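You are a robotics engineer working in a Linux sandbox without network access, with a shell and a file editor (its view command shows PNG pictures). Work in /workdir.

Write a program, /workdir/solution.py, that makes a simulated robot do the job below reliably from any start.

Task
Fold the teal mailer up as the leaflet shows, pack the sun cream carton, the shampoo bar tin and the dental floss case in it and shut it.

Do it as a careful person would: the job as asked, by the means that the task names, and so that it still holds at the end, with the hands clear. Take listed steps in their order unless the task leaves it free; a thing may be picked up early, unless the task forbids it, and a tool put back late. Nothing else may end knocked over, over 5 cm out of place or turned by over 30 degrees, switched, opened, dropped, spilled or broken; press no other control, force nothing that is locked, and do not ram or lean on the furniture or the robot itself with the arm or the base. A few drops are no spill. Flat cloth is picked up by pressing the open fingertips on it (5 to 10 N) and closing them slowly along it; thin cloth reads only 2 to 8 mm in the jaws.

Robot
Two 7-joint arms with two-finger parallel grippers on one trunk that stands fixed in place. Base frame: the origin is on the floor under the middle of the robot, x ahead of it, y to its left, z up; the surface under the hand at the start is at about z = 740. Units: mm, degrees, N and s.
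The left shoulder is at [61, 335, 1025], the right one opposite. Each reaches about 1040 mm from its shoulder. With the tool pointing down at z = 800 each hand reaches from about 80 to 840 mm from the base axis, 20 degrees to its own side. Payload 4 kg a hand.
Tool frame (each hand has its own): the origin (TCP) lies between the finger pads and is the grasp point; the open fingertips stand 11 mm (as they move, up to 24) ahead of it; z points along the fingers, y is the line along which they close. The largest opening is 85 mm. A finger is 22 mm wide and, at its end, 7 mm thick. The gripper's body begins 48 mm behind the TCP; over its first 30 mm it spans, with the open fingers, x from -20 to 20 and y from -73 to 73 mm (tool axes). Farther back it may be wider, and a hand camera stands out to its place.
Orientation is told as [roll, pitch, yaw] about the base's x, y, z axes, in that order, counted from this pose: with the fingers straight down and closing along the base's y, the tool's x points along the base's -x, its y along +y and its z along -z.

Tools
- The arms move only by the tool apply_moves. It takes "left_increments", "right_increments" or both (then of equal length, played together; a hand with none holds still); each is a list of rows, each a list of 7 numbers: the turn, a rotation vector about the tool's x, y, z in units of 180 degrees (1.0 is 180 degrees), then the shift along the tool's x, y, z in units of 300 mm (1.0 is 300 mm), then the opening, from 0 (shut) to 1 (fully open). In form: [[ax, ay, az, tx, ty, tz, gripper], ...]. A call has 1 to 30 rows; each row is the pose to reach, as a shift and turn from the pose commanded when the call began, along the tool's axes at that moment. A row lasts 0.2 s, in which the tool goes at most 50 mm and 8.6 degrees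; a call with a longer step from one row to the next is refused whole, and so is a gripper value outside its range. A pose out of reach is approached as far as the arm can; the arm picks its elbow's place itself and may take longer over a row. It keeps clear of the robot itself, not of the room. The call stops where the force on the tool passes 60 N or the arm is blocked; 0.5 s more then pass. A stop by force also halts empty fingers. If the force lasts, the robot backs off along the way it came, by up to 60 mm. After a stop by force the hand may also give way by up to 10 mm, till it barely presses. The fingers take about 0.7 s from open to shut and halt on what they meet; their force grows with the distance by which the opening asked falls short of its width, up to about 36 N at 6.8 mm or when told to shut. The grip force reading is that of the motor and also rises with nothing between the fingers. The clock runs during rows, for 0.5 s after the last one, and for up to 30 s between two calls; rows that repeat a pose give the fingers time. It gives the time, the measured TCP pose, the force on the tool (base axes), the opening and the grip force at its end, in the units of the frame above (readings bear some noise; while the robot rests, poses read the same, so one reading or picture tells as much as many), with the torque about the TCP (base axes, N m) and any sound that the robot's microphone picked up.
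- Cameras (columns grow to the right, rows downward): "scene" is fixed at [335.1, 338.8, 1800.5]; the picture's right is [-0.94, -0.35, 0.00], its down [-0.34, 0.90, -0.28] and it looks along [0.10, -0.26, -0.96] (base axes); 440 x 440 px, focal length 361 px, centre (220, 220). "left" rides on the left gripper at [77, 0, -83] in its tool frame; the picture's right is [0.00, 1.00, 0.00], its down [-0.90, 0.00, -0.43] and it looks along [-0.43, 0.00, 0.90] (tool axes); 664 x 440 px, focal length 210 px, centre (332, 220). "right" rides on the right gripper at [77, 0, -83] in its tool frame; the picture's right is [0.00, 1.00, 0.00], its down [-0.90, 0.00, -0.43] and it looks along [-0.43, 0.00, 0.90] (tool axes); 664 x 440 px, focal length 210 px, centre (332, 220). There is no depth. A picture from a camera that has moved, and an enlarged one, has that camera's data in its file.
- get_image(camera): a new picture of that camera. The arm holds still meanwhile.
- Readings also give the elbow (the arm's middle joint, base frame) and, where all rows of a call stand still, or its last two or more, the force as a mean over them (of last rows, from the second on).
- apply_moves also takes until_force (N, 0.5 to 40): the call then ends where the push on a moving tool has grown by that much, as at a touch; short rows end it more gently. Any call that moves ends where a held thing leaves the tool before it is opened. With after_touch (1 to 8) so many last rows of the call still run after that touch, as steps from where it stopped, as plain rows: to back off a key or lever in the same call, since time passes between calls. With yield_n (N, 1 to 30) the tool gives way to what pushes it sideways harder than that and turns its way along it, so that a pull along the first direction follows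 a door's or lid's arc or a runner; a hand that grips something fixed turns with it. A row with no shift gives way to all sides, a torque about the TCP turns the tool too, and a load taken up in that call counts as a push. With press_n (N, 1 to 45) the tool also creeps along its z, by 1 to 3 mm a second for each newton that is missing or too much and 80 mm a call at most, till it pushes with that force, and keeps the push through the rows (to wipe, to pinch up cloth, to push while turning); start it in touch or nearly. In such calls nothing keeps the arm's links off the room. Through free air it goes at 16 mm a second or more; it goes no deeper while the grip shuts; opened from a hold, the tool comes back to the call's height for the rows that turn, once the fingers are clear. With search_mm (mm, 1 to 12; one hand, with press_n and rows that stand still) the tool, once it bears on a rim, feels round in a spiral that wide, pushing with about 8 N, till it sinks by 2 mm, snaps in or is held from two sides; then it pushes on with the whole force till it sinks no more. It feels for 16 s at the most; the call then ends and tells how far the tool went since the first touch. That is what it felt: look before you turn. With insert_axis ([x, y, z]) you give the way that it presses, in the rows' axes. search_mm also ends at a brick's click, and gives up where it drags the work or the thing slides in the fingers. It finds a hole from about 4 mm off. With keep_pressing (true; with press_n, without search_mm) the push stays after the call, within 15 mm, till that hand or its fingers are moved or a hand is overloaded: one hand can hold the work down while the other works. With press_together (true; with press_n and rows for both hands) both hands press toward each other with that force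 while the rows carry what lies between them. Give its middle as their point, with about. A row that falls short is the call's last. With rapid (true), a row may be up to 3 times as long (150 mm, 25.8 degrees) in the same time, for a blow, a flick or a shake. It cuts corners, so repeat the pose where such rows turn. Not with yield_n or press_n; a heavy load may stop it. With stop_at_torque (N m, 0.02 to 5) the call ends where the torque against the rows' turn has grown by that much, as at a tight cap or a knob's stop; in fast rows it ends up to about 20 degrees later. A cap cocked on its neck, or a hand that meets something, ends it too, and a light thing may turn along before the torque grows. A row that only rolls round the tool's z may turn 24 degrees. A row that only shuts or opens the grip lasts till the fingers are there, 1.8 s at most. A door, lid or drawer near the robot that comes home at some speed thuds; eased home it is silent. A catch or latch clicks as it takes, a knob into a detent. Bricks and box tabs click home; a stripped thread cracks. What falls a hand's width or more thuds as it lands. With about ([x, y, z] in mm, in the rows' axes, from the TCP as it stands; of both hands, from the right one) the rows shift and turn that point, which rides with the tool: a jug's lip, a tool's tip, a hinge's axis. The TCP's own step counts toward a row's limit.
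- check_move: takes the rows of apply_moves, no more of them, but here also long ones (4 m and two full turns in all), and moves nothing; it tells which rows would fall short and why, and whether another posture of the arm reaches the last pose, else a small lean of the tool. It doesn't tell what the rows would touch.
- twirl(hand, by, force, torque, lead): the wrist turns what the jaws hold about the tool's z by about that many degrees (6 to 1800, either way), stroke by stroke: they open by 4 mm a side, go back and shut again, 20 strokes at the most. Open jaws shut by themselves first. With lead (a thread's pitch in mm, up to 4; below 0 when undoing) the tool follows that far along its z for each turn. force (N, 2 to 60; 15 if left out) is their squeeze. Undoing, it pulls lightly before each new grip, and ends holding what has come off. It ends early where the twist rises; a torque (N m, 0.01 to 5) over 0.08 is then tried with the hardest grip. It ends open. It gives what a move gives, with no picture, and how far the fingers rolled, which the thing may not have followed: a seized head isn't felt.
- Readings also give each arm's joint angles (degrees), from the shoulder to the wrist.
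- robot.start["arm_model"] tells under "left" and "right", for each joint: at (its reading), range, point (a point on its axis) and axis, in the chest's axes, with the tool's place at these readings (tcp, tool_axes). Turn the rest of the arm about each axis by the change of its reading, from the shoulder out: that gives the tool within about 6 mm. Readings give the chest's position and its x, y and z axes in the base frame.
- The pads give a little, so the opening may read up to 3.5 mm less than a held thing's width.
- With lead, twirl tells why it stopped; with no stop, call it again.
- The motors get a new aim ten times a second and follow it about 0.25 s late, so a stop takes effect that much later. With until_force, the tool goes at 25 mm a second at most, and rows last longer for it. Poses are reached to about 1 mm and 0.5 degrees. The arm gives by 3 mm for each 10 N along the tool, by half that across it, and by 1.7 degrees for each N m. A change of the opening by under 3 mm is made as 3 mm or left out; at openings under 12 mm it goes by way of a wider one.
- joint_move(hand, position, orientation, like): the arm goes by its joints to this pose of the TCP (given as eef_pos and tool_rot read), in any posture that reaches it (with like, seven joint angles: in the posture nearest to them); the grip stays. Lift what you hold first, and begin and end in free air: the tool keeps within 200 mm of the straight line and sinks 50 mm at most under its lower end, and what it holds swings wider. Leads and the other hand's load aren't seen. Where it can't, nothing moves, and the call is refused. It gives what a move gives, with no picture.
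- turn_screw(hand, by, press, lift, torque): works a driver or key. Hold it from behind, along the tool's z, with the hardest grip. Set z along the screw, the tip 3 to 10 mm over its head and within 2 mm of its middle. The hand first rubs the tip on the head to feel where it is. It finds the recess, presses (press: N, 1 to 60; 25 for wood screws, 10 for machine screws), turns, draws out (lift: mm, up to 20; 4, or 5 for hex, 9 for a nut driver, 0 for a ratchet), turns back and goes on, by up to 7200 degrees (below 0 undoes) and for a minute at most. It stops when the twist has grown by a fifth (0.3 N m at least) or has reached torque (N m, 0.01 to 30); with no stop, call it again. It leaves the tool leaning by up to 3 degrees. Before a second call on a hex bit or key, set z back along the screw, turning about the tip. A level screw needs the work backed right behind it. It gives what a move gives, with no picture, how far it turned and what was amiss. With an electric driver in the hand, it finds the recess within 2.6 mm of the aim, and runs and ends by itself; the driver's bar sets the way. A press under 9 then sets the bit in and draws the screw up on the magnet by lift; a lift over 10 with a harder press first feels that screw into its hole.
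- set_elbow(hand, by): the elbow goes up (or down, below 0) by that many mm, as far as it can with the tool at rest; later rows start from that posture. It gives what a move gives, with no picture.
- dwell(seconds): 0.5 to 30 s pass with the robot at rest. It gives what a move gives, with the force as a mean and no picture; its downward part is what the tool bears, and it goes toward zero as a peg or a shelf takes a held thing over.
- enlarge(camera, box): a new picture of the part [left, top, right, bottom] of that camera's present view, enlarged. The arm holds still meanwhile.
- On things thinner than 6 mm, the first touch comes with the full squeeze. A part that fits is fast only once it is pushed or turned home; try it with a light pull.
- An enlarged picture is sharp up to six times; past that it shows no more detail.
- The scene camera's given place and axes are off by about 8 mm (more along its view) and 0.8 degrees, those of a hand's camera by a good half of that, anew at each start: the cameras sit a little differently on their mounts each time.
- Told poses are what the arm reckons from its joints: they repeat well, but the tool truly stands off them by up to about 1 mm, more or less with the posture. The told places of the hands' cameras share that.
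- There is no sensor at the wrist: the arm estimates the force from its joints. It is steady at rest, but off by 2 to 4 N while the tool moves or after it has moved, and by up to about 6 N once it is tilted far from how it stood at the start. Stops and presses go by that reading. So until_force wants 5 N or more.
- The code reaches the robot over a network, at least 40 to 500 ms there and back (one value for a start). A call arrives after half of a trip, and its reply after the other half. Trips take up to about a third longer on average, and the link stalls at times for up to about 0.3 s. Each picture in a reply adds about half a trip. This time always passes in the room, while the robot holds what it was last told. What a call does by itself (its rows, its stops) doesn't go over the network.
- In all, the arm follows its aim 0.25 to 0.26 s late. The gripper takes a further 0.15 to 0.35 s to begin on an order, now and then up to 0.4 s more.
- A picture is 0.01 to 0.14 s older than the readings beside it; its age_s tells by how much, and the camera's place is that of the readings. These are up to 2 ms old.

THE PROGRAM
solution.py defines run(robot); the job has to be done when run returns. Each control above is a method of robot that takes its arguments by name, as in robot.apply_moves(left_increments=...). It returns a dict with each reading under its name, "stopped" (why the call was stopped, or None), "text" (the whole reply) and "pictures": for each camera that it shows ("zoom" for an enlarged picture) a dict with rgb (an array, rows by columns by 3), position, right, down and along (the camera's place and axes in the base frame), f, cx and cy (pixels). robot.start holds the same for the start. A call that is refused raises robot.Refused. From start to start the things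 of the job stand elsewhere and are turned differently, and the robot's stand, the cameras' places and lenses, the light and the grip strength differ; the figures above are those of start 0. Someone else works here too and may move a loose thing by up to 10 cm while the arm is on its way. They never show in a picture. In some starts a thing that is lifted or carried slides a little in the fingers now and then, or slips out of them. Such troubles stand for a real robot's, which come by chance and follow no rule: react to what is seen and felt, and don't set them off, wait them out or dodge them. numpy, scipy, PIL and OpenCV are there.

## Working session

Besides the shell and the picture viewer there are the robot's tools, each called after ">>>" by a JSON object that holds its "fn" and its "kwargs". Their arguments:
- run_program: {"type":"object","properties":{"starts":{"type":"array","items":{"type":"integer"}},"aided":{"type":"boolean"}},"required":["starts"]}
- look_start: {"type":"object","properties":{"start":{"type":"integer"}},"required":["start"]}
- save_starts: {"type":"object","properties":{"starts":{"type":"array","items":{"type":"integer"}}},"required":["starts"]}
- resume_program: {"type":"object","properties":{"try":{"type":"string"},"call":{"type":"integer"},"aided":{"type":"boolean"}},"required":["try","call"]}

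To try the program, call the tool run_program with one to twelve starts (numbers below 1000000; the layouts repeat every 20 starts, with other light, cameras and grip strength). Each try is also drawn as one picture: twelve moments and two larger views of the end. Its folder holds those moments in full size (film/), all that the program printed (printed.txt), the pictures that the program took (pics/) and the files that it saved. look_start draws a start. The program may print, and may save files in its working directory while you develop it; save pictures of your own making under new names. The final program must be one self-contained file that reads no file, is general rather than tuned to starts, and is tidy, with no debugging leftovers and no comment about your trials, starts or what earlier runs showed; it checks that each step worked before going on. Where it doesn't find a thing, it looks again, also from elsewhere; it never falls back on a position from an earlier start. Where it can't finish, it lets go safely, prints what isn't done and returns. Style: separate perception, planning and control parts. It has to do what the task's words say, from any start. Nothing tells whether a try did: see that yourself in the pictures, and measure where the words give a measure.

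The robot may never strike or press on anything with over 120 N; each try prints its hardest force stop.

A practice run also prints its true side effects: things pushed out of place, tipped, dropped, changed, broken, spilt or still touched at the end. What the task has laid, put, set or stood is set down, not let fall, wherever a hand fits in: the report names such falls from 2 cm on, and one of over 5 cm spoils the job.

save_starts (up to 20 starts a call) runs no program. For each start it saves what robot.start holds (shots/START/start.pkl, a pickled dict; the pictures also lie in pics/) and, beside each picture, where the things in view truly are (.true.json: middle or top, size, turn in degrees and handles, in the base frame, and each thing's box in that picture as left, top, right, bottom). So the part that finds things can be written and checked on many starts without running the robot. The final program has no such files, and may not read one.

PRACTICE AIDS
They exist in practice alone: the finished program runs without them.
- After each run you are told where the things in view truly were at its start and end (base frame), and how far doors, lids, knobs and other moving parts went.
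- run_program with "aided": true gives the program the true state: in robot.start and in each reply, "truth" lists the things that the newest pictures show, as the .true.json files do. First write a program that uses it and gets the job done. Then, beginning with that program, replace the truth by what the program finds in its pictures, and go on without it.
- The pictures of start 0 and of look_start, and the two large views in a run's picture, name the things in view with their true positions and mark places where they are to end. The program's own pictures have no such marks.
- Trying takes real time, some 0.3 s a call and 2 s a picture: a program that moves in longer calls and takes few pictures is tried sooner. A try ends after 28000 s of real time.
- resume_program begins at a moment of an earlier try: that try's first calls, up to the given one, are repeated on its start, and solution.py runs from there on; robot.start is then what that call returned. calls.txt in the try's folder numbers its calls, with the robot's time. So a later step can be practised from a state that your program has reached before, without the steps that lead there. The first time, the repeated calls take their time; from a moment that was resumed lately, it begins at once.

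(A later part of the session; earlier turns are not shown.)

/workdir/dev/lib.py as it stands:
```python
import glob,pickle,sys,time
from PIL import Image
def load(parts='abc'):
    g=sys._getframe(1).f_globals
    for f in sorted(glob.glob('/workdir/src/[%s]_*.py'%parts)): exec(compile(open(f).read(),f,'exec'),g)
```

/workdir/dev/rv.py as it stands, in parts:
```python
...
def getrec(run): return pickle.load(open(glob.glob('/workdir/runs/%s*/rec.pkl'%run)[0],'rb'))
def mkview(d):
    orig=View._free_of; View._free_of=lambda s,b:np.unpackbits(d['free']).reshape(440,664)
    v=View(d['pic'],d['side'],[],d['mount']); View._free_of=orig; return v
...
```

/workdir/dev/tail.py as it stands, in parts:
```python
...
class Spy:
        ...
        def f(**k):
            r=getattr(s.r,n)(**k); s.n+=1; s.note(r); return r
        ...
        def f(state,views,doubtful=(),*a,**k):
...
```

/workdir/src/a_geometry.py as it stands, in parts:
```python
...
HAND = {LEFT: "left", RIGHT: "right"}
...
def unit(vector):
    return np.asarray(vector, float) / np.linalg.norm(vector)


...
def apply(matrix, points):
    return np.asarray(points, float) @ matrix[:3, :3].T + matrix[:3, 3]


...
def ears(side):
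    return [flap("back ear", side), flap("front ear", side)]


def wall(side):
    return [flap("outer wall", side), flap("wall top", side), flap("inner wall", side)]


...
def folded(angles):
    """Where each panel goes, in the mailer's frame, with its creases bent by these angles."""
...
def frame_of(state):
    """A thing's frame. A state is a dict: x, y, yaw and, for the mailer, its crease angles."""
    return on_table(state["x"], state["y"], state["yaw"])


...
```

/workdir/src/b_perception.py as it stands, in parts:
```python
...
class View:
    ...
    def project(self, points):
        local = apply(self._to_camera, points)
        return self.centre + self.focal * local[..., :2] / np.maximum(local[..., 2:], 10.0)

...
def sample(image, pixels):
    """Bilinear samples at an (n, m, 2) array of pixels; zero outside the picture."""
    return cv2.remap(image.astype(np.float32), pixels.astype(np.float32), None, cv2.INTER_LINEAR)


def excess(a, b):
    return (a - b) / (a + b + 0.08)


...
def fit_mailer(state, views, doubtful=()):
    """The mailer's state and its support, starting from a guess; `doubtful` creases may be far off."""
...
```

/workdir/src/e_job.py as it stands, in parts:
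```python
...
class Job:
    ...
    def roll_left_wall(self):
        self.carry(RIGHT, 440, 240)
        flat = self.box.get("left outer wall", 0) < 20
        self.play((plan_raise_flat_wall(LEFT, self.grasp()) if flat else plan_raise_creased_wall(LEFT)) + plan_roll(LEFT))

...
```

```bash
cd /workdir/src && cat b_perception.py
```

```text
# ======================================================================================
# Perception: models are fitted to the outlines of coloured patches in the hands' pictures
# ======================================================================================

COARSE = 4   # pixels to a cell in the coarse search


class View:
    """A picture, white-balanced on the table, with the robot's own parts masked out."""

    def __init__(self, picture, side, robot_balls, mount_error):
        self.side = side
        self.focal, self.centre = picture["f"], np.array([picture["cx"], picture["cy"]]) - 0.5
        axes = np.column_stack([picture["right"], picture["down"], picture["along"]])
        self.told = pose(Rotation.from_matrix(axes).as_matrix(), picture["position"])
        self.remount(mount_error)
        rgb = cv2.GaussianBlur(np.asarray(picture["rgb"], np.float32), (0, 0), 0.7)
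        self.size = np.array(rgb.shape[1::-1])
        self.free = self._free_of(robot_balls)
        self.rgb = rgb / self._table_colour(rgb)
        mask, strength = teal(*np.moveaxis(self.rgb, 2, 0))
        self.teal, self.teal_strength = mask.astype(np.uint8), np.maximum(strength, 0)
        self.votes = cv2.resize((2.0 * self.teal - 1) * self.free, tuple(self.size // COARSE),
                                interpolation=cv2.INTER_AREA)

    def remount(self, error):
        """Correct the camera's told pose by a turn (3 angles) and a shift in its own axes."""
        self.camera = self.told @ pose(Rotation.from_rotvec(error[:3], degrees=True).as_matrix(), error[3:])
        self._to_camera = inverse(self.camera)

    def project(self, points):
        local = apply(self._to_camera, points)
        return self.centre + self.focal * local[..., :2] / np.maximum(local[..., 2:], 10.0)

    def on_plane(self, pixels, z):
        """Where the rays of these pixels meet a level plane."""
        flat = (np.asarray(pixels, float) - self.centre) / self.focal
        rays = np.concatenate([flat, np.ones_like(flat[..., :1])], axis=-1) @ self.camera[:3, :3].T
        return self.camera[:3, 3] + rays * (z - self.camera[2, 3]) / np.minimum(rays[..., 2:], -0.05)

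    def _free_of(self, balls):
        free = np.ones(self.size[::-1], np.uint8)
        directions = np.array([[cos(a) * cos(b), sin(a) * cos(b), sin(b)]
                               for a in range(0, 360, 45) for b in (-80, -40, 0, 40, 80)])
        for ball in balls:
            centre, radius = ball[:3], ball[3]
            if apply(self._to_camera, centre)[2] > radius:
                hull = cv2.convexHull(self.project(centre + radius * directions).astype(np.int32))
                cv2.fillConvexPoly(free, hull, 0)
        return cv2.erode(free, np.ones((7, 7), np.uint8))

    def _table_colour(self, rgb):
        pixels = rgb[self.free > 0][::5]
        top = pixels.max(axis=1)
        grey = pixels[(top - pixels.min(axis=1) < 0.33 * top) & (top > 0.4 * np.percentile(top, 95))]
        return np.median(grey if len(grey) > 100 else pixels, axis=0)


def sample(image, pixels):
    """Bilinear samples at an (n, m, 2) array of pixels; zero outside the picture."""
    return cv2.remap(image.astype(np.float32), pixels.astype(np.float32), None, cv2.INTER_LINEAR)


def excess(a, b):
    return (a - b) / (a + b + 0.08)


def teal(r, g, b):
    """Which pixels are teal, and a measure of it that falls off evenly across their border."""
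    return (excess(g, r) > 0.19) & (excess(b, r) > 0.15), g - r


def patches(mask, least):
    """The outer contours of a mask's patches that cover at least so many pixels."""
    contours, _ = cv2.findContours(mask.astype(np.uint8), cv2.RETR_EXTERNAL, cv2.CHAIN_APPROX_NONE)
    return [contour[:, 0] for contour in contours if cv2.contourArea(contour) >= least]


# ---- The mailer -----------------------------------------------------------------------

class Silhouette:
    """Both teal faces of every panel, with points along their borders."""

    def __init__(self, spacing=7.0):
        faces = [(index, np.array([(u, v, w) for u, v in panel.outline], float), normal)
                 for index, panel in enumerate(PANELS.values()) for w, normal in ((0, -W), (CARD, W))]
        self.panel = np.array([index for index, _, _ in faces])
        self.normals = np.array([normal for _, _, normal in faces])
        longest = max(len(corners) for _, corners, _ in faces)
        self.corners = np.array([np.pad(c, ((0, longest - len(c)), (0, 0)), "edge") for _, c, _ in faces])
        border = []
        for face, (_, corners, normal) in enumerate(faces):
            for a, b in zip(corners, np.roll(corners, -1, axis=0)):
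                outward = unit(np.cross(b - a, normal))
                outward *= np.sign(outward @ (a - corners.mean(axis=0)))
                count = max(1, round(np.linalg.norm(b - a) / spacing))
                border += [(face, a + (b - a) * (k + 0.5) / count, unit(b - a), outward) for k in range(count)]
        self.border_face, self.border, self.tangent, self.outward = map(np.array, zip(*border))

    def places(self, state):
        """Each face's place in the base frame."""
        return (frame_of(state) @ np.array(list(folded(state).values())))[self.panel]

    def border_points(self, places, chosen=slice(None), offset=0.0):
        places = places[self.border_face[chosen]]
        return np.einsum("nij,nj->ni", places[:, :3, :3], self.border[chosen] + offset) + places[:, :3, 3]

    def draw(self, places, view, scale=1):
        """The mailer's mask in a view, and which faces look toward the camera."""
        corners = np.einsum("fij,fnj->fni", places[:, :3, :3], self.corners) + places[:, None, :3, 3]
        normals = np.einsum("fij,fj->fi", places[:, :3, :3], self.normals)
        facing = np.sum(normals * (view.camera[:3, 3] - corners[:, 0]), axis=1) > 0
        mask = np.zeros(view.size[::-1] // scale, np.uint8)
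        for polygon in (((view.project(corners[facing]) + 0.5) / scale - 0.5) * 16).astype(np.int32):
            cv2.fillConvexPoly(mask, polygon, 1, shift=4)
        return mask, facing


MAILER = Silhouette()
Outline = namedtuple("Outline", "view chosen normals found expected")


def find_outline(state, view, reach):
    """Pair points of the model's silhouette with the teal border within `reach` pixels."""
    places = MAILER.places(state)
    drawn, facing = MAILER.draw(places, view)
    chosen = np.flatnonzero(facing[MAILER.border_face])
    pixels, ahead, beyond = (view.project(MAILER.border_points(places, chosen, offset))
                             for offset in (0.0, MAILER.tangent[chosen], MAILER.outward[chosen]))
    normals = (ahead - pixels)[:, ::-1] * [1, -1]
    normals /= np.linalg.norm(normals, axis=1, keepdims=True) + 1e-9
    normals *= np.where(np.sum(normals * (beyond - pixels), axis=1) < 0, -1, 1)[:, None]

    def across(image, offsets):
        return sample(image, pixels[:, None] + offsets[..., None] * normals[:, None])

    clear = (across(drawn, np.array([2.0, 4.0, 6.0])).max(axis=1) < 0.3) \
        & (across(view.free, np.array([-5.0, 0.0, 5.0])).min(axis=1) > 0.9)
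    offsets = np.arange(-reach, reach + 1.0)
    inside = across(view.teal, offsets) > 0.5
    steps = inside[:, :-1] & ~inside[:, 1:] & (across(view.free, offsets)[:, 1:] > 0.9)
    middles = offsets[:-1] + 0.5
    near = middles[np.argmin(np.where(steps, np.abs(middles), np.inf), axis=1)]
    fine = near[:, None] + np.arange(-3.0, 3.1, 0.5)
    fall = np.maximum(-np.diff(across(view.teal_strength, fine), axis=1), 0) ** 2 + 1e-12
    border = np.sum(fall * (fine[:, 1:] - 0.25), axis=1) / fall.sum(axis=1)
    good = clear & steps.any(axis=1)
    return Outline(view, chosen[good], normals[good], (pixels + border[:, None] * normals)[good], clear.sum())


def outline_errors(state, outlines):
    places = MAILER.places(state)
    return np.concatenate([np.sum(o.normals * (o.view.project(MAILER.border_points(places, o.chosen)) - o.found), axis=1)
                           for o in outlines])


def robust_step(errors_at, values, prior, spread, scale):
    """One Gauss-Newton step that discounts errors beyond `scale` and keeps near a prior."""
    errors = errors_at(values)
    slopes = np.column_stack([(errors_at(values + 0.05 * e) - errors) / 0.05 for e in np.eye(len(values))])
    step = np.zeros(len(values))
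    for _ in range(4):
        weights = 0.3 / (1 + ((errors + slopes @ step) / scale) ** 2) ** 2
        step = np.linalg.solve(slopes.T @ (slopes * weights[:, None]) + np.diag(spread ** -2.0),
                               (prior - values) / spread ** 2 - slopes.T @ (weights * errors))
    return values + step


def support(state, views):
    """The share of the silhouette that lies on the teal border."""
    outlines = [find_outline(state, view, 4) for view in views]
    close = np.sum(np.abs(outline_errors(state, outlines)) < 1.6)
    return close / (sum(o.expected for o in outlines) + 8)


def refine(state, spreads, views, reaches=(12, 8, 5, 4, 3)):
    """Fit the values named in `spreads` to the outlines, each within about its spread."""
    names = list(spreads)
    prior = values = np.array([state.get(name, 0.0) for name in names], float)
    for reach in reaches:
        outlines = [find_outline({**state, **dict(zip(names, values))}, view, reach) for view in views]
        values = robust_step(lambda x: outline_errors({**state, **dict(zip(names, x))}, outlines),
                             values, prior, np.array(list(spreads.values()), float), reach / 2.5)
    return {**state, **dict(zip(names, values))}


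def calibrate(state, views):
    """Fit the flat mailer's place together with both cameras' mounting errors."""
    def unpack(x):
        mounts = {LEFT: x[3:9], RIGHT: x[9:15]}
        for view in views:
            view.remount(mounts[view.side])
        return {**state, "x": x[0], "y": x[1], "yaw": x[2]}, mounts

    prior = values = np.array([state["x"], state["y"], state["yaw"]] + [0.0] * 12)
    spread = np.array([50, 50, 20] + [0.4, 0.4, 0.4, 4, 4, 4] * 2)
    for reach in (12, 8, 6, 4, 3, 3):
        outlines = [find_outline(unpack(values)[0], view, reach) for view in views]
        values = robust_step(lambda x: outline_errors(unpack(x)[0], outlines),
                             values, prior, spread, reach / 2.5)
    return unpack(values)


def overlap(state, views):
    """Teal cells that the model covers, less the others that it covers."""
    places = MAILER.places(state)
    return sum(view.votes[MAILER.draw(places, view, COARSE)[0] > 0].sum() for view in views)


def slide_into_place(state, views, strides=(32, 16, 8)):
    """Shift and turn the model, in ever shorter strides, while its overlap grows."""
    best = overlap(state, views)
    for stride in strides:
        for _ in range(8):
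            trials = [{**state, name: state[name] + sign * size}
                      for name, size in (("x", stride), ("y", stride), ("yaw", stride / 3)) for sign in (1, -1)]
            scores = [overlap(trial, views) for trial in trials]
            if max(scores) <= best:
                break
            best, state = max(scores), trials[int(np.argmax(scores))]
    return state


def swing_into_place(state, creases, views):
    """Give each of these creases the angle that overlaps best, if that is clearly another."""
    for name in creases:
        trials = [{**state, name: float(angle)} for angle in range(-30, 121, 10)]
        scores = [overlap(trial, views) for trial in trials]
        if max(scores) > overlap(state, views) + 10:
            state = trials[int(np.argmax(scores))]
    return state


def fit_mailer(state, views, doubtful=()):
    """The mailer's state and its support, starting from a guess; `doubtful` creases may be far off."""
    spreads = {"x": 30, "y": 30, "yaw": 10}
    spreads.update({name: 3 for name in PANELS if state.get(name)})
    spreads.update({name: 8 for name in doubtful})
    rough = state
    for _ in range(2 if doubtful else 1):
        rough = swing_into_place(slide_into_place(rough, views), doubtful, views)
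    fits = [refine(start, spreads, views) for start in (state, rough)]
    supports = [support(fit, views) for fit in fits]
    best = int(supports[1] > supports[0] + 0.01)
    return fits[best], supports[best]


def find_mailer(state, views, doubtful=()):
    """Like fit_mailer, but from any place: starts at each view's largest teal patch."""
    starts = []
    for view in views:
        found = patches(view.teal & view.free, 1500)
        if found:
            middle = view.on_plane(max(found, key=cv2.contourArea), TABLE + 20).mean(axis=0)
            starts += [{**state, "x": middle[0] - 60 * cos(yaw), "y": middle[1] - 60 * sin(yaw), "yaw": float(yaw)}
                       for yaw in range(-150, 181, 30)]
    if not starts:
        return state, 0.0
    starts.sort(key=lambda start: -overlap(start, views))
    rough = max((slide_into_place(start, views) for start in starts[:4]), key=lambda s: overlap(s, views))
    return fit_mailer(rough, views, doubtful)


def find_table_edge(views, y):
    """The x of the table's front edge near this y: where the grey top ends in something darker."""
    xs, found = np.arange(420.0, 150.0, -1.0), []
    lines = np.stack(np.broadcast_arrays(xs, y + np.arange(-400.0, 401.0, 10.0)[:, None], TABLE), axis=-1)
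    for view in views:
        pixels = view.project(lines)
        for rgb, free in zip(sample(view.rgb, pixels), sample(view.free, pixels)):
            light = rgb.min(axis=1)
            grey = (light > 0.85 * rgb.max(axis=1)) & (light > 0.45)
            for i in np.flatnonzero(grey[12:-12] & (light[18:-6] < 0.6 * light[12:-12])) + 12:
                if grey[i - 12:i].all() and free[i - 12:i + 12].min() > 0.9 and rgb[i + 9, 1] < 0.7 * light[i]:
                    fall = np.maximum(-np.diff(light[i - 2:i + 12]), 0) ** 2
                    found.append(fall @ (xs[i - 2:i + 11] - 0.5) / fall.sum())
                    break
    found = np.array(found)
    agreeing = max((found[np.abs(found - x) < 4] for x in found), key=len, default=[])
    return float(np.median(agreeing)) if len(agreeing) >= 20 else None


# ---- The things to pack ---------------------------------------------------------------

BOARD = 6.0   # height of the board's floor


def purple(r, g, b):
    return excess(b, g)


def orange(r, g, b):
    return excess(r, g) * (g > b)


def white(r, g, b):
    """Whiteness; the green band across the floss case, unlike larger teal patches, counts as white."""
    green = (excess(g, r) > 0.08).astype(np.uint8)
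    _, labels, stats, _ = cv2.connectedComponentsWithStats(green)
    band = (green > 0) & (stats[labels, cv2.CC_STAT_AREA] < 1200)
    light = np.minimum(np.minimum(r, g), b)
    return np.where(band, cv2.dilate(light, np.ones((11, 11))), light)


# size: length, width, height; levels: thresholds on its colour; contrast: how far that stands out
Item = namedtuple("Item", "name size round colour levels contrast")
TIN = Item("shampoo bar tin", (53, 53, 19), True, purple, (0.08, 0.13, 0.18, 0.23), 0.12)
FLOSS = Item("dental floss case", (50, 44, 17), False, white, tuple(0.35 * 1.13 ** np.arange(14)), 0.14)
CARTON = Item("sun cream carton", (105, 36, 21), False, orange, (0.09, 0.12, 0.145, 0.17, 0.195, 0.22), 0.05)

# centre: x, y; heading: of its long side; size: as it lies; floor: height of what it lies on
Sighting = namedtuple("Sighting", "centre heading size floor misfit")


def floor_height(colours):
    """The height of what a thing lies on, told by the colours around it."""
    r, g, b = colours.T
    if np.mean(teal(r, g, b)[0]) > 0.5:
        return CARD
    return BOARD if np.mean(excess(r, b) > 0.12) > 0.5 else 0.0


def sight_item(item, view):
    """All patches that have the item's colour and the size of one of its faces, best first."""
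    strength = item.colour(*np.moveaxis(view.rgb, 2, 0))
    length, width, height = item.size
    ways_to_lie = ((length, width, height, 0.0), (length, height, width, 0.15), (width, height, length, 0.25))
    sightings = []
    for level in item.levels:
        mask = cv2.morphologyEx((strength > level).astype(np.uint8) & view.free, cv2.MORPH_OPEN, np.ones((3, 3)))
        for contour in patches(mask, 120):
            hull = cv2.convexHull(contour)[:, 0]
            if cv2.contourArea(hull) > 30000:
                continue
            inside = cv2.fillConvexPoly(np.zeros_like(mask), hull, 1)
            ring = cv2.dilate(inside, np.ones((11, 11))) > cv2.dilate(inside, np.ones((5, 5)))
            if np.median(strength[inside > 0]) - np.median(strength[ring]) < item.contrast:
                continue
            floor = floor_height(view.rgb[ring])
            for *size, oddness in ways_to_lie:
                outline = view.on_plane(hull, TABLE + floor + size[2])[:, :2].astype(np.float32)
                centre, (a, b), angle = cv2.minAreaRect(outline)
                fill = cv2.contourArea(outline) / (a * b) / (np.pi / 4 if item.round and not oddness else 1)
                misfit = abs(np.log(max(a, b) / size[0])) + abs(np.log(min(a, b) / size[1])) + 2 * abs(1 - fill) + oddness
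                sightings.append(Sighting(np.array(centre), angle + 90 * (b > a), tuple(size), floor, misfit))
    return sorted((s for s in sightings if s.misfit < 0.65), key=lambda s: s.misfit)


def outline_points(seen):
    """Points on a thing's top."""
    length, width, height = seen.size
    grid = [(a * length, b * width, seen.floor + height) for a in np.linspace(-0.45, 0.45, 9) for b in (-0.45, 0, 0.45)]
    return apply(on_table(*seen.centre, seen.heading), grid)


def covers_card(seen, view):
    """Whether something hides the teal card at this place; unlike its colour, that shows through glare."""
    points = outline_points(seen._replace(size=(0.7 * seen.size[0], 0.7 * seen.size[1], seen.size[2])))
    return sample(view.teal, view.project(points)[None]).mean() < 0.45


class Eyes:
    """Takes pictures with the hands' cameras and keeps their calibration."""

    def __init__(self, arms):
        self.arms = arms
        self.mounts = {side: np.zeros(6) for side in HAND}

    def view(self, side):
        balls = []
        for arm in HAND:
            tool = self.arms.tool(arm)
            joints = [SHOULDER[arm], self.arms.read(arm, "elbow"), apply(tool, -WRIST * W)]
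            balls += [gripper_balls(tool, self.arms.width(arm)), chain([(*p, 58) for p in joints], 8)]
        return View(self.arms.picture(side), side, np.vstack(balls), self.mounts[side])
```

```bash
cd /workdir/dev; sed -n '/== lock the left/,$p' ../runs/037_start7/log.txt | cut -c1-200 | head -24; for s in 1 3 4 5; do echo start $s; sed -n '/== lock the left/,$p' ../runs/037_start$s/log.txt | cut -c1-160 | sed -n 1,13p; done
```

```text
== lock the left wall call 126 t=262 edge 213
127 hold R[-68 -41 39] F[1 0 0] w51 [-1 0 0 0]  
128 hold R[-67 -39 36] F[1 0 0] w3  
129 park L[-3 182 232] F[1 5 -1] w84 [-2 0 0 0]  
130 carry R[-68 -100 36] F[-1 -1 0] w3 [-2 -60 0 0]  
131 LOOK fit_ 1: s0.92 err[-0.2 0.4 0.1] lFE=85/67 rBE=85/90 0.1s
132 roll_left_wall L[-8 295 75] F[0 2 0] w0 [0 0 0 0]  
133 roll_left_wall R[-66 -47 47] F[0 0 -2] w3 [0 -2 0 10]  
134 roll_left_wall L[-7 216 46] F[0 7 -1] w0 lO=4 [-1 -5 0 9]  
135 roll_left_wall R[-65 -38 39] F[-1 -4 5] w3 lO=10 lI=13 lW=20 [1 3 0 2]  
136 roll_left_wall L[-7 115 125] F[0 3 0] w0 lO=-1 [0 2 0 2]  
137 roll_left_wall L[-8 98 99] F[-1 3 1] w55 lW=31  
138 roll_left_wall L[-6 87 71] F[2 2 4] w62 lFE=77 [-1 0 1 0]  
139 roll_left_wall L[-6 87 51] F[1 3 4] w53 lBE=98 lFE=99 [-2 1 1 0]  
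140 roll_left_wall L[-7 93 8] F[0 2 2] w38 B=90 lBE=87 lFE=86 [0 0 0 0]  
141 roll_left_wall L[-7 98 8] F[0 1 0] w25 lI=-1  
142 roll_left_wall L[-7 105 8] F[0 2 1] w3 lBE=90 lFE=90  
143 roll_left_wall L[-7 104 9] F[0 2 1] w42 lBE=87 lFE=86  
144 roll_left_wall L[-8 105 101] F[0 0 0] w42  
145 lock_wall L[-7 104 101] F[0 0 1] w0  
146 lock_wall L[-8 104 81] F[0 2 1] w0  
147 lock_wall L[-7 105 62] F[1 1 8] w0 [-1 0 0 0]  
148 lock_wall L[-7 104 122] F[0 2 0] w0 [0 0 0 0]  
149 lock_wall L[-38 104 101] F[1 1 1] w0 [-1 0 0 0]  
start 1
== lock the left wall call 124 t=274 edge 212
125 hold R[-67 -39 40] F[2 -1 -2] w51 [-1 0 0 0]  
126 hold R[-67 -38 37] F[2 -1 0] w3  
127 park L[2 182 233] F[-1 1 0] w85  
128 carry R[-64 -97 37] F[2 -1 -2] w3 [3 -59 0 0]  
129 LOOK fit_ 1: s0.86 err[-0.2 0.4 -0.4] lBE=89/82 0.1s
130 roll_left_wall L[-8 296 75] F[0 -1 0] w0 lW=1 [0 0 0 0]  
131 roll_left_wall R[-67 -46 48] F[1 -1 0] w3 [0 -2 0 10]  
132 roll_left_wall L[-7 217 46] F[-1 3 2] w0 lO=4 [-1 -5 0 9]  
133 roll_left_wall R[-66 -38 37] F[1 -2 2] w3 lO=21 lI=8 lW=9 [0 0 0 0]  
134 roll_left_wall L[-8 116 125] F[-1 2 0] w0 lO=84 lBE=89 lFE=89 lI=5 lW=6 [-1 -1 0 0]  
135 roll_left_wall L[-7 99 100] F[0 1 2] w56 lO=90 lI=13 lW=31 [-1 -1 -1 0]  
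136 roll_left_wall L[-7 87 70] F[-1 1 2] w61 lW=73 [-1 -1 0 0]  
start 3
== lock the left wall call 125 t=252 edge 213
126 hold R[-66 -41 38] F[-1 1 -5] w51 [0 0 0 0]  
127 hold R[-66 -40 35] F[0 0 -3] w3 F=90  
128 park L[5 183 232] F[1 0 2] w83  
129 carry R[-68 -97 35] F[0 2 -3] w3 [-2 -59 -1 0]  
130 LOOK fit_ 1: s0.94 err[-0.6 0.8 0.2] lBE=88/82 rBE=84/90 0.1s
131 roll_left_wall L[-8 295 75] F[1 -2 2] w0 [1 -1 0 0]  
132 roll_left_wall R[-66 -46 47] F[0 0 -4] w3 [0 -2 0 10]  
133 roll_left_wall L[-7 216 46] F[3 4 4] w0 lO=3 [0 -6 0 9]  
134 roll_left_wall R[-65 -39 36] F[-1 1 1] w3 lO=22 lW=8 lI=6 [1 0 0 1]  
135 roll_left_wall L[-8 115 125] F[1 1 1] w0 lBE=89 lO=85 lW=6 lFE=89 [1 -1 0 0]  
136 roll_left_wall L[-7 98 101] F[1 0 2] w56 lO=90 lW=31 lI=13 [1 -2 0 0]  
137 roll_left_wall L[-8 86 70] F[-1 1 4] w61 lW=74 [1 -1 0 0]  
start 4
== lock the left wall call 124 t=277 edge 313
125 hold R[-68 -40 39] F[-1 0 1] w52 [1 0 0 0]  
126 hold R[-68 -39 36] F[-1 0 1] w3 F=90 [-2 0 1 0]  
127 park L[4 180 235] F[-1 2 2] w85  
128 carry R[-68 -99 36] F[-1 1 1] w3 [-2 -60 0 0]  
129 LOOK fit_ 1: s0.94 err[-1.6 -0.7 0.4] lBE=88/80 rBE=85/90 0.1s
130 roll_left_wall L[-8 294 76] F[2 0 3] w0 [2 1 0 0]  
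131 roll_left_wall R[-65 -45 48] F[-1 1 0] w3 [2 -1 0 10]  
132 roll_left_wall L[-7 217 46] F[4 6 2] w0 lO=3 lI=3 lW=4 [2 -5 0 9]  
133 roll_left_wall R[-64 -37 37] F[-2 0 3] w3 lO=23 lI=6 lW=8 [3 2 0 0]  
134 roll_left_wall L[-8 115 125] F[2 1 1] w0 lO=85 lBE=89 lFE=89 [2 1 0 0]  
135 roll_left_wall L[-8 98 100] F[0 1 3] w55 lO=90 lI=13 lW=32  
136 roll_left_wall L[-8 86 70] F[2 2 1] w62 lW=73  
start 5
== lock the left wall call 125 t=255 edge 262
126 hold R[-67 -40 38] F[-1 1 1] w51 [1 0 1 0]  
127 hold R[-67 -39 35] F[-1 1 2] w3 [0 0 0 0]  
128 park L[0 183 233] F[2 -1 0] w83 [-1 0 0 0]  
129 carry R[-66 -97 35] F[-2 3 3] w3 [0 -58 1 0]  
130 LOOK fit_ 1: s0.94 err[-0.1 -1.0 -0.5] lBE=87/81 lFE=85/79 0.1s
131 roll_left_wall L[-8 294 75] F[2 -3 0] w0 [0 1 0 0]  
132 roll_left_wall R[-67 -46 47] F[-1 1 -1] w3 [0 -2 0 10]  
133 roll_left_wall L[-8 217 45] F[3 3 0] w0 lO=3 [0 -5 -1 9]  
134 roll_left_wall R[-66 -37 37] F[-1 -1 3] w3 lO=20 lW=9 lI=8 [1 2 0 1]  
135 roll_left_wall L[-7 115 125] F[0 -1 0] w0 lBE=89 lO=85 lW=6 lI=5 lFE=89 [0 1 0 0]  
136 roll_left_wall L[-7 99 100] F[1 0 2] w55 lO=90 lW=32 lI=13 [0 0 -1 0]  
137 roll_left_wall L[-8 86 70] F[0 0 2] w61 lW=75 [0 0 0 0]  
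```

```bash
cd /workdir/dev; for s in 0 7 1; do echo start $s; sed -n '/== fold in the left ears/,/== lock the left/p' ../runs/037_start$s/log.txt | cut -c1-170 | grep -E "==|lBE|lFE" ; done; cat tail.py | head -120
```

```text
start 0
== fold in the left ears call 58 t=125 edge 212
60 fold_ears L[69 67 40] F[-3 1 3] w70 B=74 lBE=132 [0 0 0 0]  
61 fold_ears L[60 59 40] F[-1 2 2] w20 B=88 lBE=161 [-1 0 0 0]  
62 fold_ears L[62 189 40] F[-3 0 3] w85 B=70 lBE=85 [0 0 0 0]  
64 fold_ears L[-67 66 40] F[0 1 1] w70 B=67 lFE=142 [-1 0 0 0]  
65 fold_ears L[-57 59 40] F[-3 1 2] w20 lFE=161 [1 0 0 0]  
66 fold_ears L[-61 189 39] F[-2 -1 2] w85 lFE=85 [-1 0 0 0]  
68 LOOK fit_ 1: s0.87 err[-0.3 -1.0 0.2] lBE=86/85 lFE=85/85 0.1s
== fold in the right ears call 68 t=149 edge 212
== lock the right wall call 88 t=187 edge 212
107 roll_right_wall R[-9 -219 58] F[-1 -2 2] w0 lBE=83  
109 roll_right_wall R[-10 -100 99] F[-2 -2 1] w56 q[10 68 -74 87 -114 -47 89] lBE=86 rO=90 rI=13 rW=30 [-2 2 1 0]  
113 roll_right_wall R[-9 -99 9] F[0 2 3] w28 q[34 75 -63 55 -118 -78 98] lBE=80 rI=79 lFE=80 rW=86 [-1 -2 1 0]  
114 roll_right_wall R[-9 -108 8] F[-1 -3 4] w9 q[34 74 -63 56 -118 -78 97] lBE=73 rI=109 lFE=76 rW=71 [-1 -3 1 0]  
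126 LOOK fit_ 2: s0.92 err[-0.0 0.4 0.0] B=87/88 lBE=86/73 lFE=86/76 rO=88/90 rW=90/93 rI=90/86 0.2s
== lock the left wall call 126 t=274 edge 212
start 7
== fold in the left ears call 58 t=120 edge 213
60 fold_ears L[69 67 40] F[-1 4 -2] w70 B=75 lBE=133  
61 fold_ears L[59 59 40] F[1 4 -3] w18 B=88 lBE=162  
62 fold_ears L[61 189 40] F[0 2 -2] w85 B=71 lBE=87 [-1 0 0 0]  
64 fold_ears L[-67 67 39] F[-1 5 -1] w70 lFE=139 [-2 1 0 0]  
65 fold_ears L[-57 59 40] F[-4 2 -1] w18 lFE=162 [1 0 -1 0]  
66 fold_ears L[-60 189 40] F[1 2 0] w85 B=66 lFE=67 [-2 15 1 0]  
68 LOOK fit_ 1: s0.76 err[1.4 0.3 0.5] lBE=85/86 lFE=85/67 0.1s
== fold in the right ears call 68 t=145 edge 213
71 LOOK fit_ 1: s0.91 err[1.4 0.4 -0.2] lFE=85/67 0.0s
76 LOOK fit_ 2: s0.93 err[0.4 -0.1 -0.3] lFE=85/67 0.1s
88 LOOK fit_ 1: s0.93 err[0.8 -0.9 -0.4] lFE=85/67 rBE=85/83 rFE=85/86 0.1s
== lock the right wall call 88 t=181 edge 213
100 LOOK fit_ 2: s0.92 err[0.2 0.0 -0.3] lFE=85/67 0.1s
109 roll_right_wall R[-7 -99 99] F[-1 -3 0] w56 q[10 70 -77 87 -110 -49 86] lBE=91 rO=90 rW=33 lFE=72 rI=13 [1 0 0 1]  
114 roll_right_wall R[-6 -107 8] F[0 -3 4] w10 q[34 76 -66 56 -116 -79 96] lBE=85 rW=72 lFE=67 rI=108 [2 -1 0 0]  
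126 LOOK fit_ 2: s0.93 err[0.8 0.4 -0.3] B=87/88 lFE=85/67 rBE=85/90 rO=90/90 rW=90/92 rI=90/88 0.2s
== lock the left wall call 126 t=262 edge 213
start 1
== fold in the left ears call 57 t=128 edge 212
59 fold_ears L[68 67 40] F[-1 1 0] w70 B=74 lBE=132 L=-21 [-2 -1 0 0]  
60 fold_ears L[58 60 40] F[0 0 -1] w20 B=87 lBE=160 [-3 0 0 0]  
61 fold_ears L[61 190 40] F[-1 -1 0] w85 B=71 lBE=85 [-2 -1 0 0]  
63 fold_ears L[-69 66 40] F[0 1 0] w70 lFE=140 [-3 0 0 0]  
64 fold_ears L[-59 59 40] F[-2 0 -1] w20 lFE=160 [-2 -1 0 0]  
65 fold_ears L[-61 189 40] F[-1 0 -2] w85 B=66 lFE=85  
67 LOOK fit_ 1: s0.76 err[2.0 0.7 0.1] lBE=86/85 lFE=85/85 rFE=0/-5 0.1s
== fold in the right ears call 67 t=153 edge 212
== lock the right wall call 87 t=192 edge 212
108 roll_right_wall R[-9 -99 98] F[2 -3 0] w56 rO=90 rW=34 lBE=89 lFE=87 rI=13 [-1 -1 0 1]  
109 roll_right_wall R[-10 -86 69] F[1 -1 2] w61 rW=76 lBE=87 rI=11 [-1 0 0 0]  
111 roll_right_wall R[-9 -93 14] F[0 -1 12] w39 e7 lFE=85 rI=56  
113 roll_right_wall R[-9 -107 7] F[-1 -2 4] w9 rW=71 lBE=82 lFE=81 rI=109 [-1 -2 0 0]  
124 LOOK fit_ 2: s0.85 err[0.5 -0.1 -0.1] B=87/88 lBE=89/82 rO=90/90 rW=90/93 rI=90/87 0.2s
== lock the left wall call 124 t=274 edge 212


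# ---------------- dev tail
import pickle, sys, time
SH={'teal mailer back wall':'back','teal mailer front wall':'front','teal mailer lid':'lid','teal mailer tuck flap':'tuck'}
for _s in ('left','right'):
    for _n in ('back ear','front ear','outer wall','wall top','inner wall'): SH['teal mailer %s %s'%(_s,_n)]=_s+' '+_n
    SH['teal mailer %s lid wing'%_s]=_s+' wing'
def short(n): return n[0].upper() if ' ' not in n else n[0]+{'back ear':'BE','front ear':'FE','outer wall':'O','wall top':'W','inner wall':'I','wing':'G'}[n.split(' ',1)[1]]
def P(*a):
    with open('log.txt','a') as f: print(*a,file=f)
def I(v): return '['+' '.join('%d'%round(x) for x in v)+']'
class Spy:
    def __init__(s,r): s.r=r; s.start=r.start; s.Refused=r.Refused; s.T={}; s.n=0; s.note(r.start)
    def note(s,r):
        for t in r.get('truth') or []: s.T[t['name']]=t
    def __getattr__(s,n):
        def f(**k):
            r=getattr(s.r,n)(**k); s.n+=1; s.note(r); return r
        return f
    def state(s):
        m=s.T.get('teal mailer')
        if not m: return None
        return dict(x=m['centre'][0],y=m['centre'][1],yaw=wrap(m['yaw']+90),tilt=m['tilt'],**{SH[n]:t['now'] for n,t in s.T.items() if n in SH})
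RESUME=None
def run(robot):
    spy=Spy(robot); job=Job(spy); arms=job.arms; last={}; rec=[]; cur=[]; states={}
    def caller():
        f=sys._getframe(2); names=[]
        while f:
            n=f.f_code.co_name
            if isinstance(f.f_locals.get('self'),Job) and n not in('play','run','attempt','<lambda>'): names.append(n)
            f=f.f_back
        return names[0] if names else ''
    send=arms._send
    def _send(rows,**o):
        st=send(rows,**o); F=inverse(frame_of(job.box)) if job.box else np.eye(4); out=[]
        for s in rows[0]:
            e=np.linalg.norm(difference(rows[-1][s].tool,arms.tool(s))[0]); q=arms.read(s,'joint angles')
            out.append('%s%s F%s w%.0f%s%s'%(HAND[s][0].upper(),I(apply(F@arms.tool(s),tip_reach(min(85,arms.width(s)))*W)),I(F[:3,:3]@arms.read(s,'wrist_force')),arms.width(s),' e%.0f'%e if e>4 else '',' q'+I(q) if (np.array([175,126,175,145,175,117,175])-np.abs(q)).min()<3 or arms.twisted(s) else ''))
        t=spy.state()
        if t and job.box:
            t['pos']=I([*apply(F,[t['x'],t['y'],TABLE])[:2],wrap(t['yaw']-job.box['yaw']),t['tilt']])
            for k,v in t.items():
                if k in PANELS and abs(v-last.get(k,0))>=2: out.append('%s=%.0f'%(short(k),v)); last[k]=v
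            if t['pos']!=last.get('pos'): out.append(t['pos']); last['pos']=t['pos']
        P('%d %s'%(spy.n,caller()),*out,arms.reading.get('heard') or '',(st or '')[:75]); return st
    arms._send=_send
    view=job.eyes.view
    def _view(s):
        pic=arms.picture; got=[]
        arms.picture=lambda s:(got.append(pic(s)),got[0])[1]
        v=view(s); arms.picture=pic
        cur.append(dict(side=s,pic=dict(got[0]),free=np.packbits(v.free),mount=job.eyes.mounts[s],truth=dict(spy.T),n=spy.n)); return v
    job.eyes.view=_view
    def spied(fn):
        def f(state,views,doubtful=(),*a,**k):
            t0=time.process_time(); b,sh=fn(state,views,doubtful,*a,**k); t=spy.state()
            if sys._getframe(1).f_code.co_name=='find_mailer': return b,sh
            rec.append(dict(tag=caller(),guess=state,doubtful=list(doubtful),views=cur[-len(views):],truth=t,holder=job.holder,fit=b,aim=[arms.aim[s].tool for s in HAND]))
            if t and 'x' in b:
                F=inverse(frame_of(t)); e=apply(F,[b['x'],b['y'],TABLE])
                P('%d LOOK %s %d: s%.2f err[%.1f %.1f %.1f]'%(spy.n,fn.__name__[:4],len(views),sh,e[0],e[1],wrap(b['yaw']-t['yaw'])),*['%s=%.0f/%.0f'%(short(k),b.get(k,0),t[k]) for k in PANELS if k in t and (k in doubtful or abs(b.get(k,0)-t[k])>5)],'%.1fs'%(time.process_time()-t0))
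            else: P('%d LOOK %s %d: s%.2f'%(spy.n,fn.__name__[:4],len(views),sh),I([b.get(k,0) for k in('x','y','yaw')]),*['%s=%.0f'%(short(k),b.get(k,0)) for k in doubtful])
            return b,sh
        return f
    g=globals(); keep={k:g[k] for k in('fit_mailer','find_mailer')}
    for k in keep: g[k]=spied(keep[k])
    sight=job.sight_items
    def _sight(*a,**k):
        r=sight(*a,**k); rec.append(dict(tag='items',views=cur[-1:]))
        P('%d SEE'%spy.n,*['%s m%.2f %s h%.0f f%d'%(i.name[:5],job.items[i].misfit,I(job.items[i].centre-(spy.T[i.name]['centre'][:2] if i.name in spy.T else 0)),job.items[i].heading,job.items[i].floor) for i in r]); return r
    job.sight_items=_sight
    att=job.attempt
    def _att(name,*a):
        if STOP and name.startswith(STOP): raise SystemExit
        states[name]=(spy.n,pickle.dumps(dict(job={k:v for k,v in vars(job).items() if k in('box','holder','table_edge')},mounts=job.eyes.mounts,aim={s:tuple(w) for s,w in arms.aim.items()},loaded=arms.loaded),0))
        pickle.dump(states,open('states.pkl','wb'))
        P('==',name,'call',spy.n,'t=%.0f'%arms.reading['t'],'edge',job.table_edge and round(job.table_edge)); return att(name,*a)
    job.attempt=_att
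    if RESUME:
        name,spy.n,d=RESUME; d=pickle.loads(d); vars(job).update(d['job']); job.eyes.mounts=d['mounts']; arms.aim={s:Way(*w) for s,w in d['aim'].items()}; arms.loaded=d['loaded']
        all_=job.steps(); job.steps=lambda:all_[[n[0] for n in all_].index(name):]
    pr=print
    g['print']=lambda *a,**k:(pr(*a,**k) if k else (pr(*a),P('!!',*a)))
    try: job.run()
    except SystemExit: pass
    finally:
        g.update(keep); del g['print']
        P('== end t=%.0f'%arms.reading['t'],spy.state() and ' '.join('%s=%.0f'%(short(k),v) for k,v in spy.state().items() if k in PANELS))
        if REC: pickle.dump(rec,open('rec.pkl','wb'))
STOP=None; REC=True
```

```bash
cd /workdir/dev; cat rv.py; python3 rv.py 037_start7 68 126 131; grep -n "48,62\|48, 62" e*.py x*.py p*.py st*.py | cut -c1-260 | head
```

```text
from lib import *; load()
def getrec(run): return pickle.load(open(glob.glob('/workdir/runs/%s*/rec.pkl'%run)[0],'rb'))
def mkview(d):
    orig=View._free_of; View._free_of=lambda s,b:np.unpackbits(d['free']).reshape(440,664)
    v=View(d['pic'],d['side'],[],d['mount']); View._free_of=orig; return v
def show(v,state=None,k=150):
    im=np.clip(v.rgb*k,0,255).astype(np.uint8); im[v.free==0]//=2; im=np.ascontiguousarray(im)
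    if state:
        m,_=MAILER.draw(MAILER.places(state),v); c,_=cv2.findContours(m,cv2.RETR_LIST,1); cv2.drawContours(im,c,-1,(255,0,0),1)
    return im
def save(ims,cols=2):
    ims=ims+[0*ims[0]]*(-len(ims)%cols); Image.fromarray(np.vstack([np.hstack(ims[i:i+cols]) for i in range(0,len(ims),cols)])).save('/tmp/m.png')
if __name__=='__main__':
    ims=[]
    for r in getrec(sys.argv[1]):
        for d in r['views']:
            if str(d['n']) in sys.argv[2:]: ims.append(show(mkview(d),r.get('fit')))
    save(ims)
st.py:74:    x.mv(h,[at(48,62,49.5),at(48,112,51),at(48,190,85)],step=15); x.log('ear done',[h])
```

View /tmp/m.png

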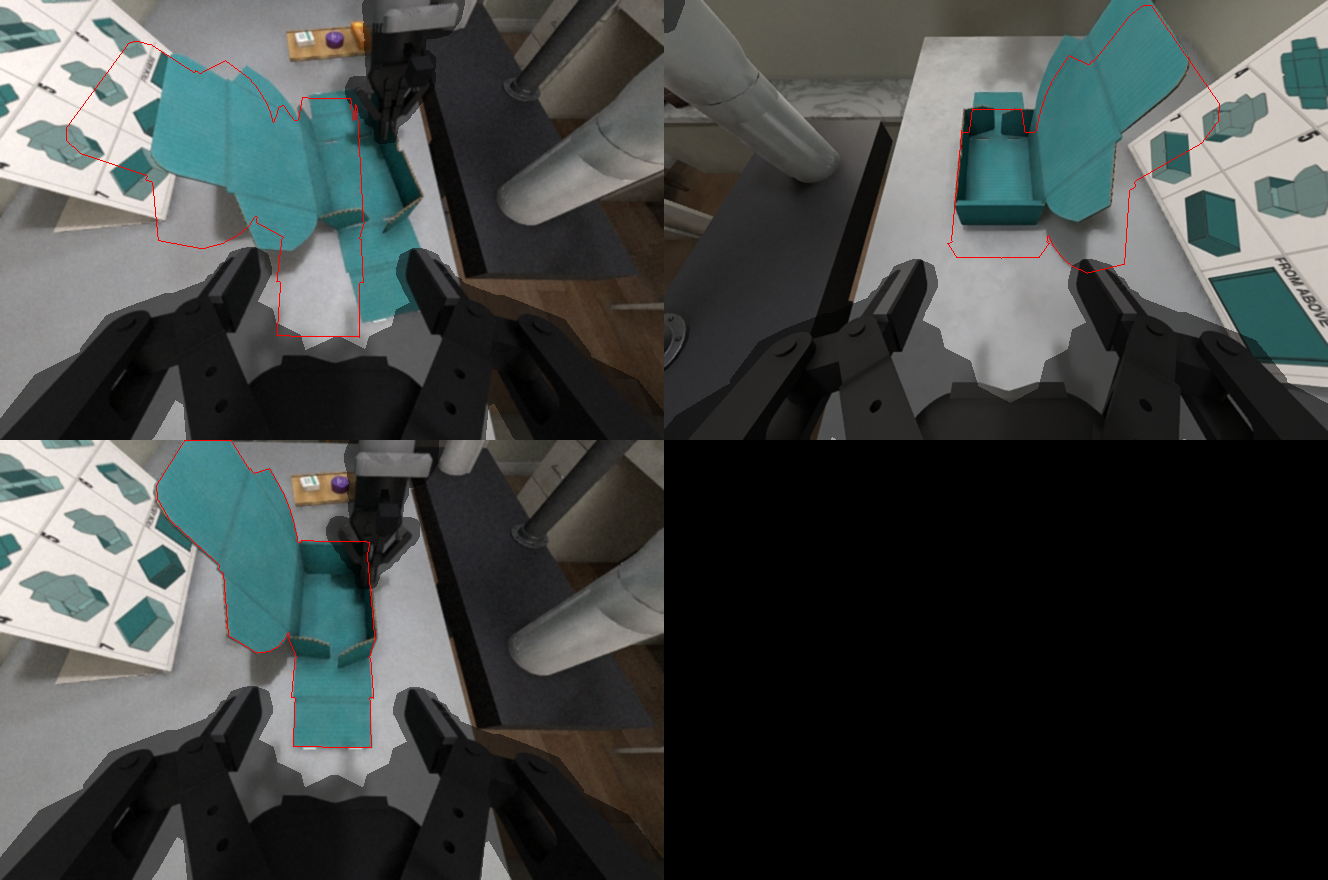

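```bash
cd /workdir/dev; sed -i "s/holder=job.holder,fit=b,/holder=job.holder,fit=dict(b),/; s/rec.append(dict(tag=caller(),guess=state,/rec.append(dict(tag=caller(),guess=dict(state),/" tail.py
cat > ear1.py <<'E'
from rv import *
def edge_angle(state,name,views,edge,angles):
    sc=[]
    for a in angles:
        pts=apply(frame_of(state)@folded({**state,name:a})[name],edge)
        tot=0
        for v in views:
            px=v.project(pts); n=unit((px[-1]-px[0])[::-1]*[1,-1])
            offs=np.array([-4,0,4.])
            P=px[:,None]+offs[:,None]*n
            s=sample(v.hue,P); fr=sample(v.free,P).min(1)>0.9
            tot+=np.sum(fr*(np.minimum(s[:,0],s[:,2])-s[:,1]))/len(px)
        sc.append(tot)
    return np.array(sc)
angles=np.arange(40,125,2.)
for run in sys.argv[1:]:
    for r in getrec(run):
        t=r.get('truth')
        if not t or r['tag']=='items': continue
        if t.get('left back ear',0)<30 or t.get('left outer wall',0)>60 or t.get('left inner wall',0)>50: continue
        views=[mkview(d) for d in r['views']]
        for v in views: v.hue=excess(v.rgb[...,1],v.rgb[...,0])
        b,s=fit_mailer({**r['guess'],'x':t['x'],'y':t['y'],'yaw':t['yaw']},views,r['doubtful'])
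        out=[]
        for side in HAND:
            if t[wall(side)[0]]>60: continue
            for e,name in zip((1,-1),ears(side)):
                if t[name]<30: continue
                edge=np.linspace([e*136,side*115,1.5],[e*133.5,side*145,1.5],10)
                edge=np.vstack([edge,np.linspace([e*133.5,side*145,1.5],[e*120.5,side*166.8,1.5],8)])
                sc=edge_angle(b,name,views,edge,angles)
                out.append('%s %.0f/%.0f(%.2f)'%(name[0]+name.split()[1][0],angles[sc.argmax()],t[name],sc.max()))
        print(run,r['views'][0]['n'],[HAND[v.side][0] for v in views],*out)
E
python3 ear1.py 037_start0 037_start7 037_start1 037_start3 037_start4 037_start5
```

```text
037_start0 68 ['l'] lb 88/85(0.23) lf 88/85(0.27)
037_start0 71 ['l'] lb 88/85(0.24) lf 88/85(0.23)
037_start0 75 ['l', 'r'] lb 86/85(0.18) lf 86/85(0.31)
037_start0 88 ['r'] lb 82/85(0.03) lf 40/85(0.00) rb 86/86(0.27) rf 88/86(0.23)
037_start0 99 ['l', 'r'] lb 86/85(0.21) lf 86/85(0.30) rb 86/86(0.25) rf 86/86(0.36)
037_start0 125 ['l', 'r'] lb 76/73(0.33) lf 78/76(0.29)
037_start0 131 ['l'] lb 74/73(0.23) lf 78/76(0.24)
037_start0 158 ['l'] lb 76/75(0.24) lf 86/83(0.23)
037_start0 163 ['l', 'r'] lb 78/75(0.37) lf 86/83(0.29)
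037_start0 168 ['l'] lb 76/75(0.23) lf 86/83(0.23)
037_start0 186 ['l', 'r'] lb 78/85(0.24) lf 88/87(0.28)
037_start0 201 ['l', 'r'] lb 86/85(0.33) lf 88/87(0.36)
037_start0 203 ['l', 'r'] lb 86/85(0.33) lf 88/87(0.35)
037_start0 208 ['l'] lb 94/85(0.18) lf 96/86(0.19)
037_start0 232 ['l'] lb 86/84(0.24) lf 84/82(0.25)
037_start7 68 ['l'] lb 88/86(0.25) lf 68/67(0.22)
037_start7 71 ['l'] lb 88/86(0.25) lf 68/67(0.25)
037_start7 75 ['l', 'r'] lb 86/86(0.24) lf 66/67(0.34)
037_start7 88 ['r'] lb 84/86(0.03) lf 98/67(0.00) rb 84/83(0.25) rf 88/86(0.22)
037_start7 99 ['l', 'r'] lb 86/86(0.26) lf 66/67(0.33) rb 84/83(0.27) rf 86/86(0.42)
037_start7 125 ['l', 'r'] lb 86/85(0.36) lf 66/67(0.36)
037_start7 131 ['l'] lb 86/85(0.25) lf 68/67(0.27)
037_start7 158 ['l'] lb 88/87(0.25) lf 88/85(0.26)
037_start7 163 ['l', 'r'] lb 88/87(0.38) lf 86/85(0.37)
037_start7 168 ['l'] lb 88/87(0.23) lf 86/85(0.26)
037_start7 195 ['l'] lb 88/87(0.25) lf 84/82(0.26)
037_start7 200 ['l', 'r'] lb 88/87(0.40) lf 82/82(0.36)
037_start7 205 ['l'] lb 88/87(0.24) lf 84/82(0.25)
037_start7 232 ['l'] lb 88/87(0.25) lf 88/85(0.25)
037_start7 237 ['l', 'r'] lb 88/87(0.41) lf 86/85(0.37)
037_start7 242 ['l'] lb 88/87(0.26) lf 88/85(0.25)
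037_start7 269 ['l'] lb 88/87(0.25) lf 84/84(0.26)
037_start1 67 ['l'] lb 88/85(0.24) lf 86/85(0.30)
037_start1 70 ['l'] lb 88/85(0.23) lf 88/84(0.22)
037_start1 74 ['l', 'r'] lb 84/85(0.27) lf 82/84(0.36)
037_start1 87 ['r'] lb 82/85(0.04) lf 94/84(0.00) rb 86/85(0.26) rf 88/85(0.21)
037_start1 98 ['l', 'r'] lb 86/85(0.28) lf 86/84(0.37) rb 84/85(0.27) rf 82/85(0.42)
037_start1 123 ['l', 'r'] lb 84/82(0.39) lf 82/81(0.37)
037_start1 129 ['l'] lb 84/82(0.25) lf 84/81(0.25)
037_start3 68 ['l'] lb 88/87(0.25) lf 86/86(0.29)
037_start3 71 ['l'] lb 88/87(0.25) lf 88/85(0.24)
037_start3 75 ['l', 'r'] lb 86/87(0.26) lf 86/85(0.39)
037_start3 88 ['r'] lb 84/86(0.04) lf 120/85(0.00) rb 86/84(0.27) rf 86/85(0.25)
037_start3 99 ['l', 'r'] lb 86/86(0.25) lf 86/85(0.38) rb 84/84(0.31) rf 86/85(0.41)
037_start3 124 ['l', 'r'] lb 84/82(0.36) lf 82/81(0.37)
037_start3 130 ['l'] lb 84/82(0.26) lf 82/81(0.26)
037_start4 67 ['l'] lb 88/86(0.25) lf 88/85(0.27)
037_start4 70 ['l'] lb 88/86(0.26) lf 88/85(0.26)
037_start4 74 ['l', 'r'] lb 88/86(0.21) lf 86/85(0.35)
037_start4 87 ['r'] lb 84/85(0.03) lf 118/85(0.00) rb 86/86(0.27) rf 86/86(0.24)
037_start4 98 ['l', 'r'] lb 86/85(0.23) lf 86/84(0.36) rb 86/86(0.22) rf 86/86(0.34)
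037_start4 123 ['l', 'r'] lb 82/80(0.34) lf 84/81(0.37)
037_start4 129 ['l'] lb 82/80(0.25) lf 84/81(0.25)
037_start5 68 ['l'] lb 88/85(0.25) lf 86/85(0.29)
037_start5 71 ['l'] lb 88/85(0.28) lf 88/85(0.26)
037_start5 75 ['l', 'r'] lb 86/85(0.24) lf 86/85(0.38)
037_start5 88 ['r'] lb 82/85(0.03) lf 122/85(0.00) rb 86/84(0.28) rf 88/85(0.24)
037_start5 99 ['l', 'r'] lb 86/85(0.25) lf 86/85(0.35) rb 86/84(0.21) rf 86/85(0.35)
037_start5 124 ['l', 'r'] lb 82/81(0.37) lf 80/79(0.35)
037_start5 130 ['l'] lb 82/81(0.24) lf 80/79(0.27)
```

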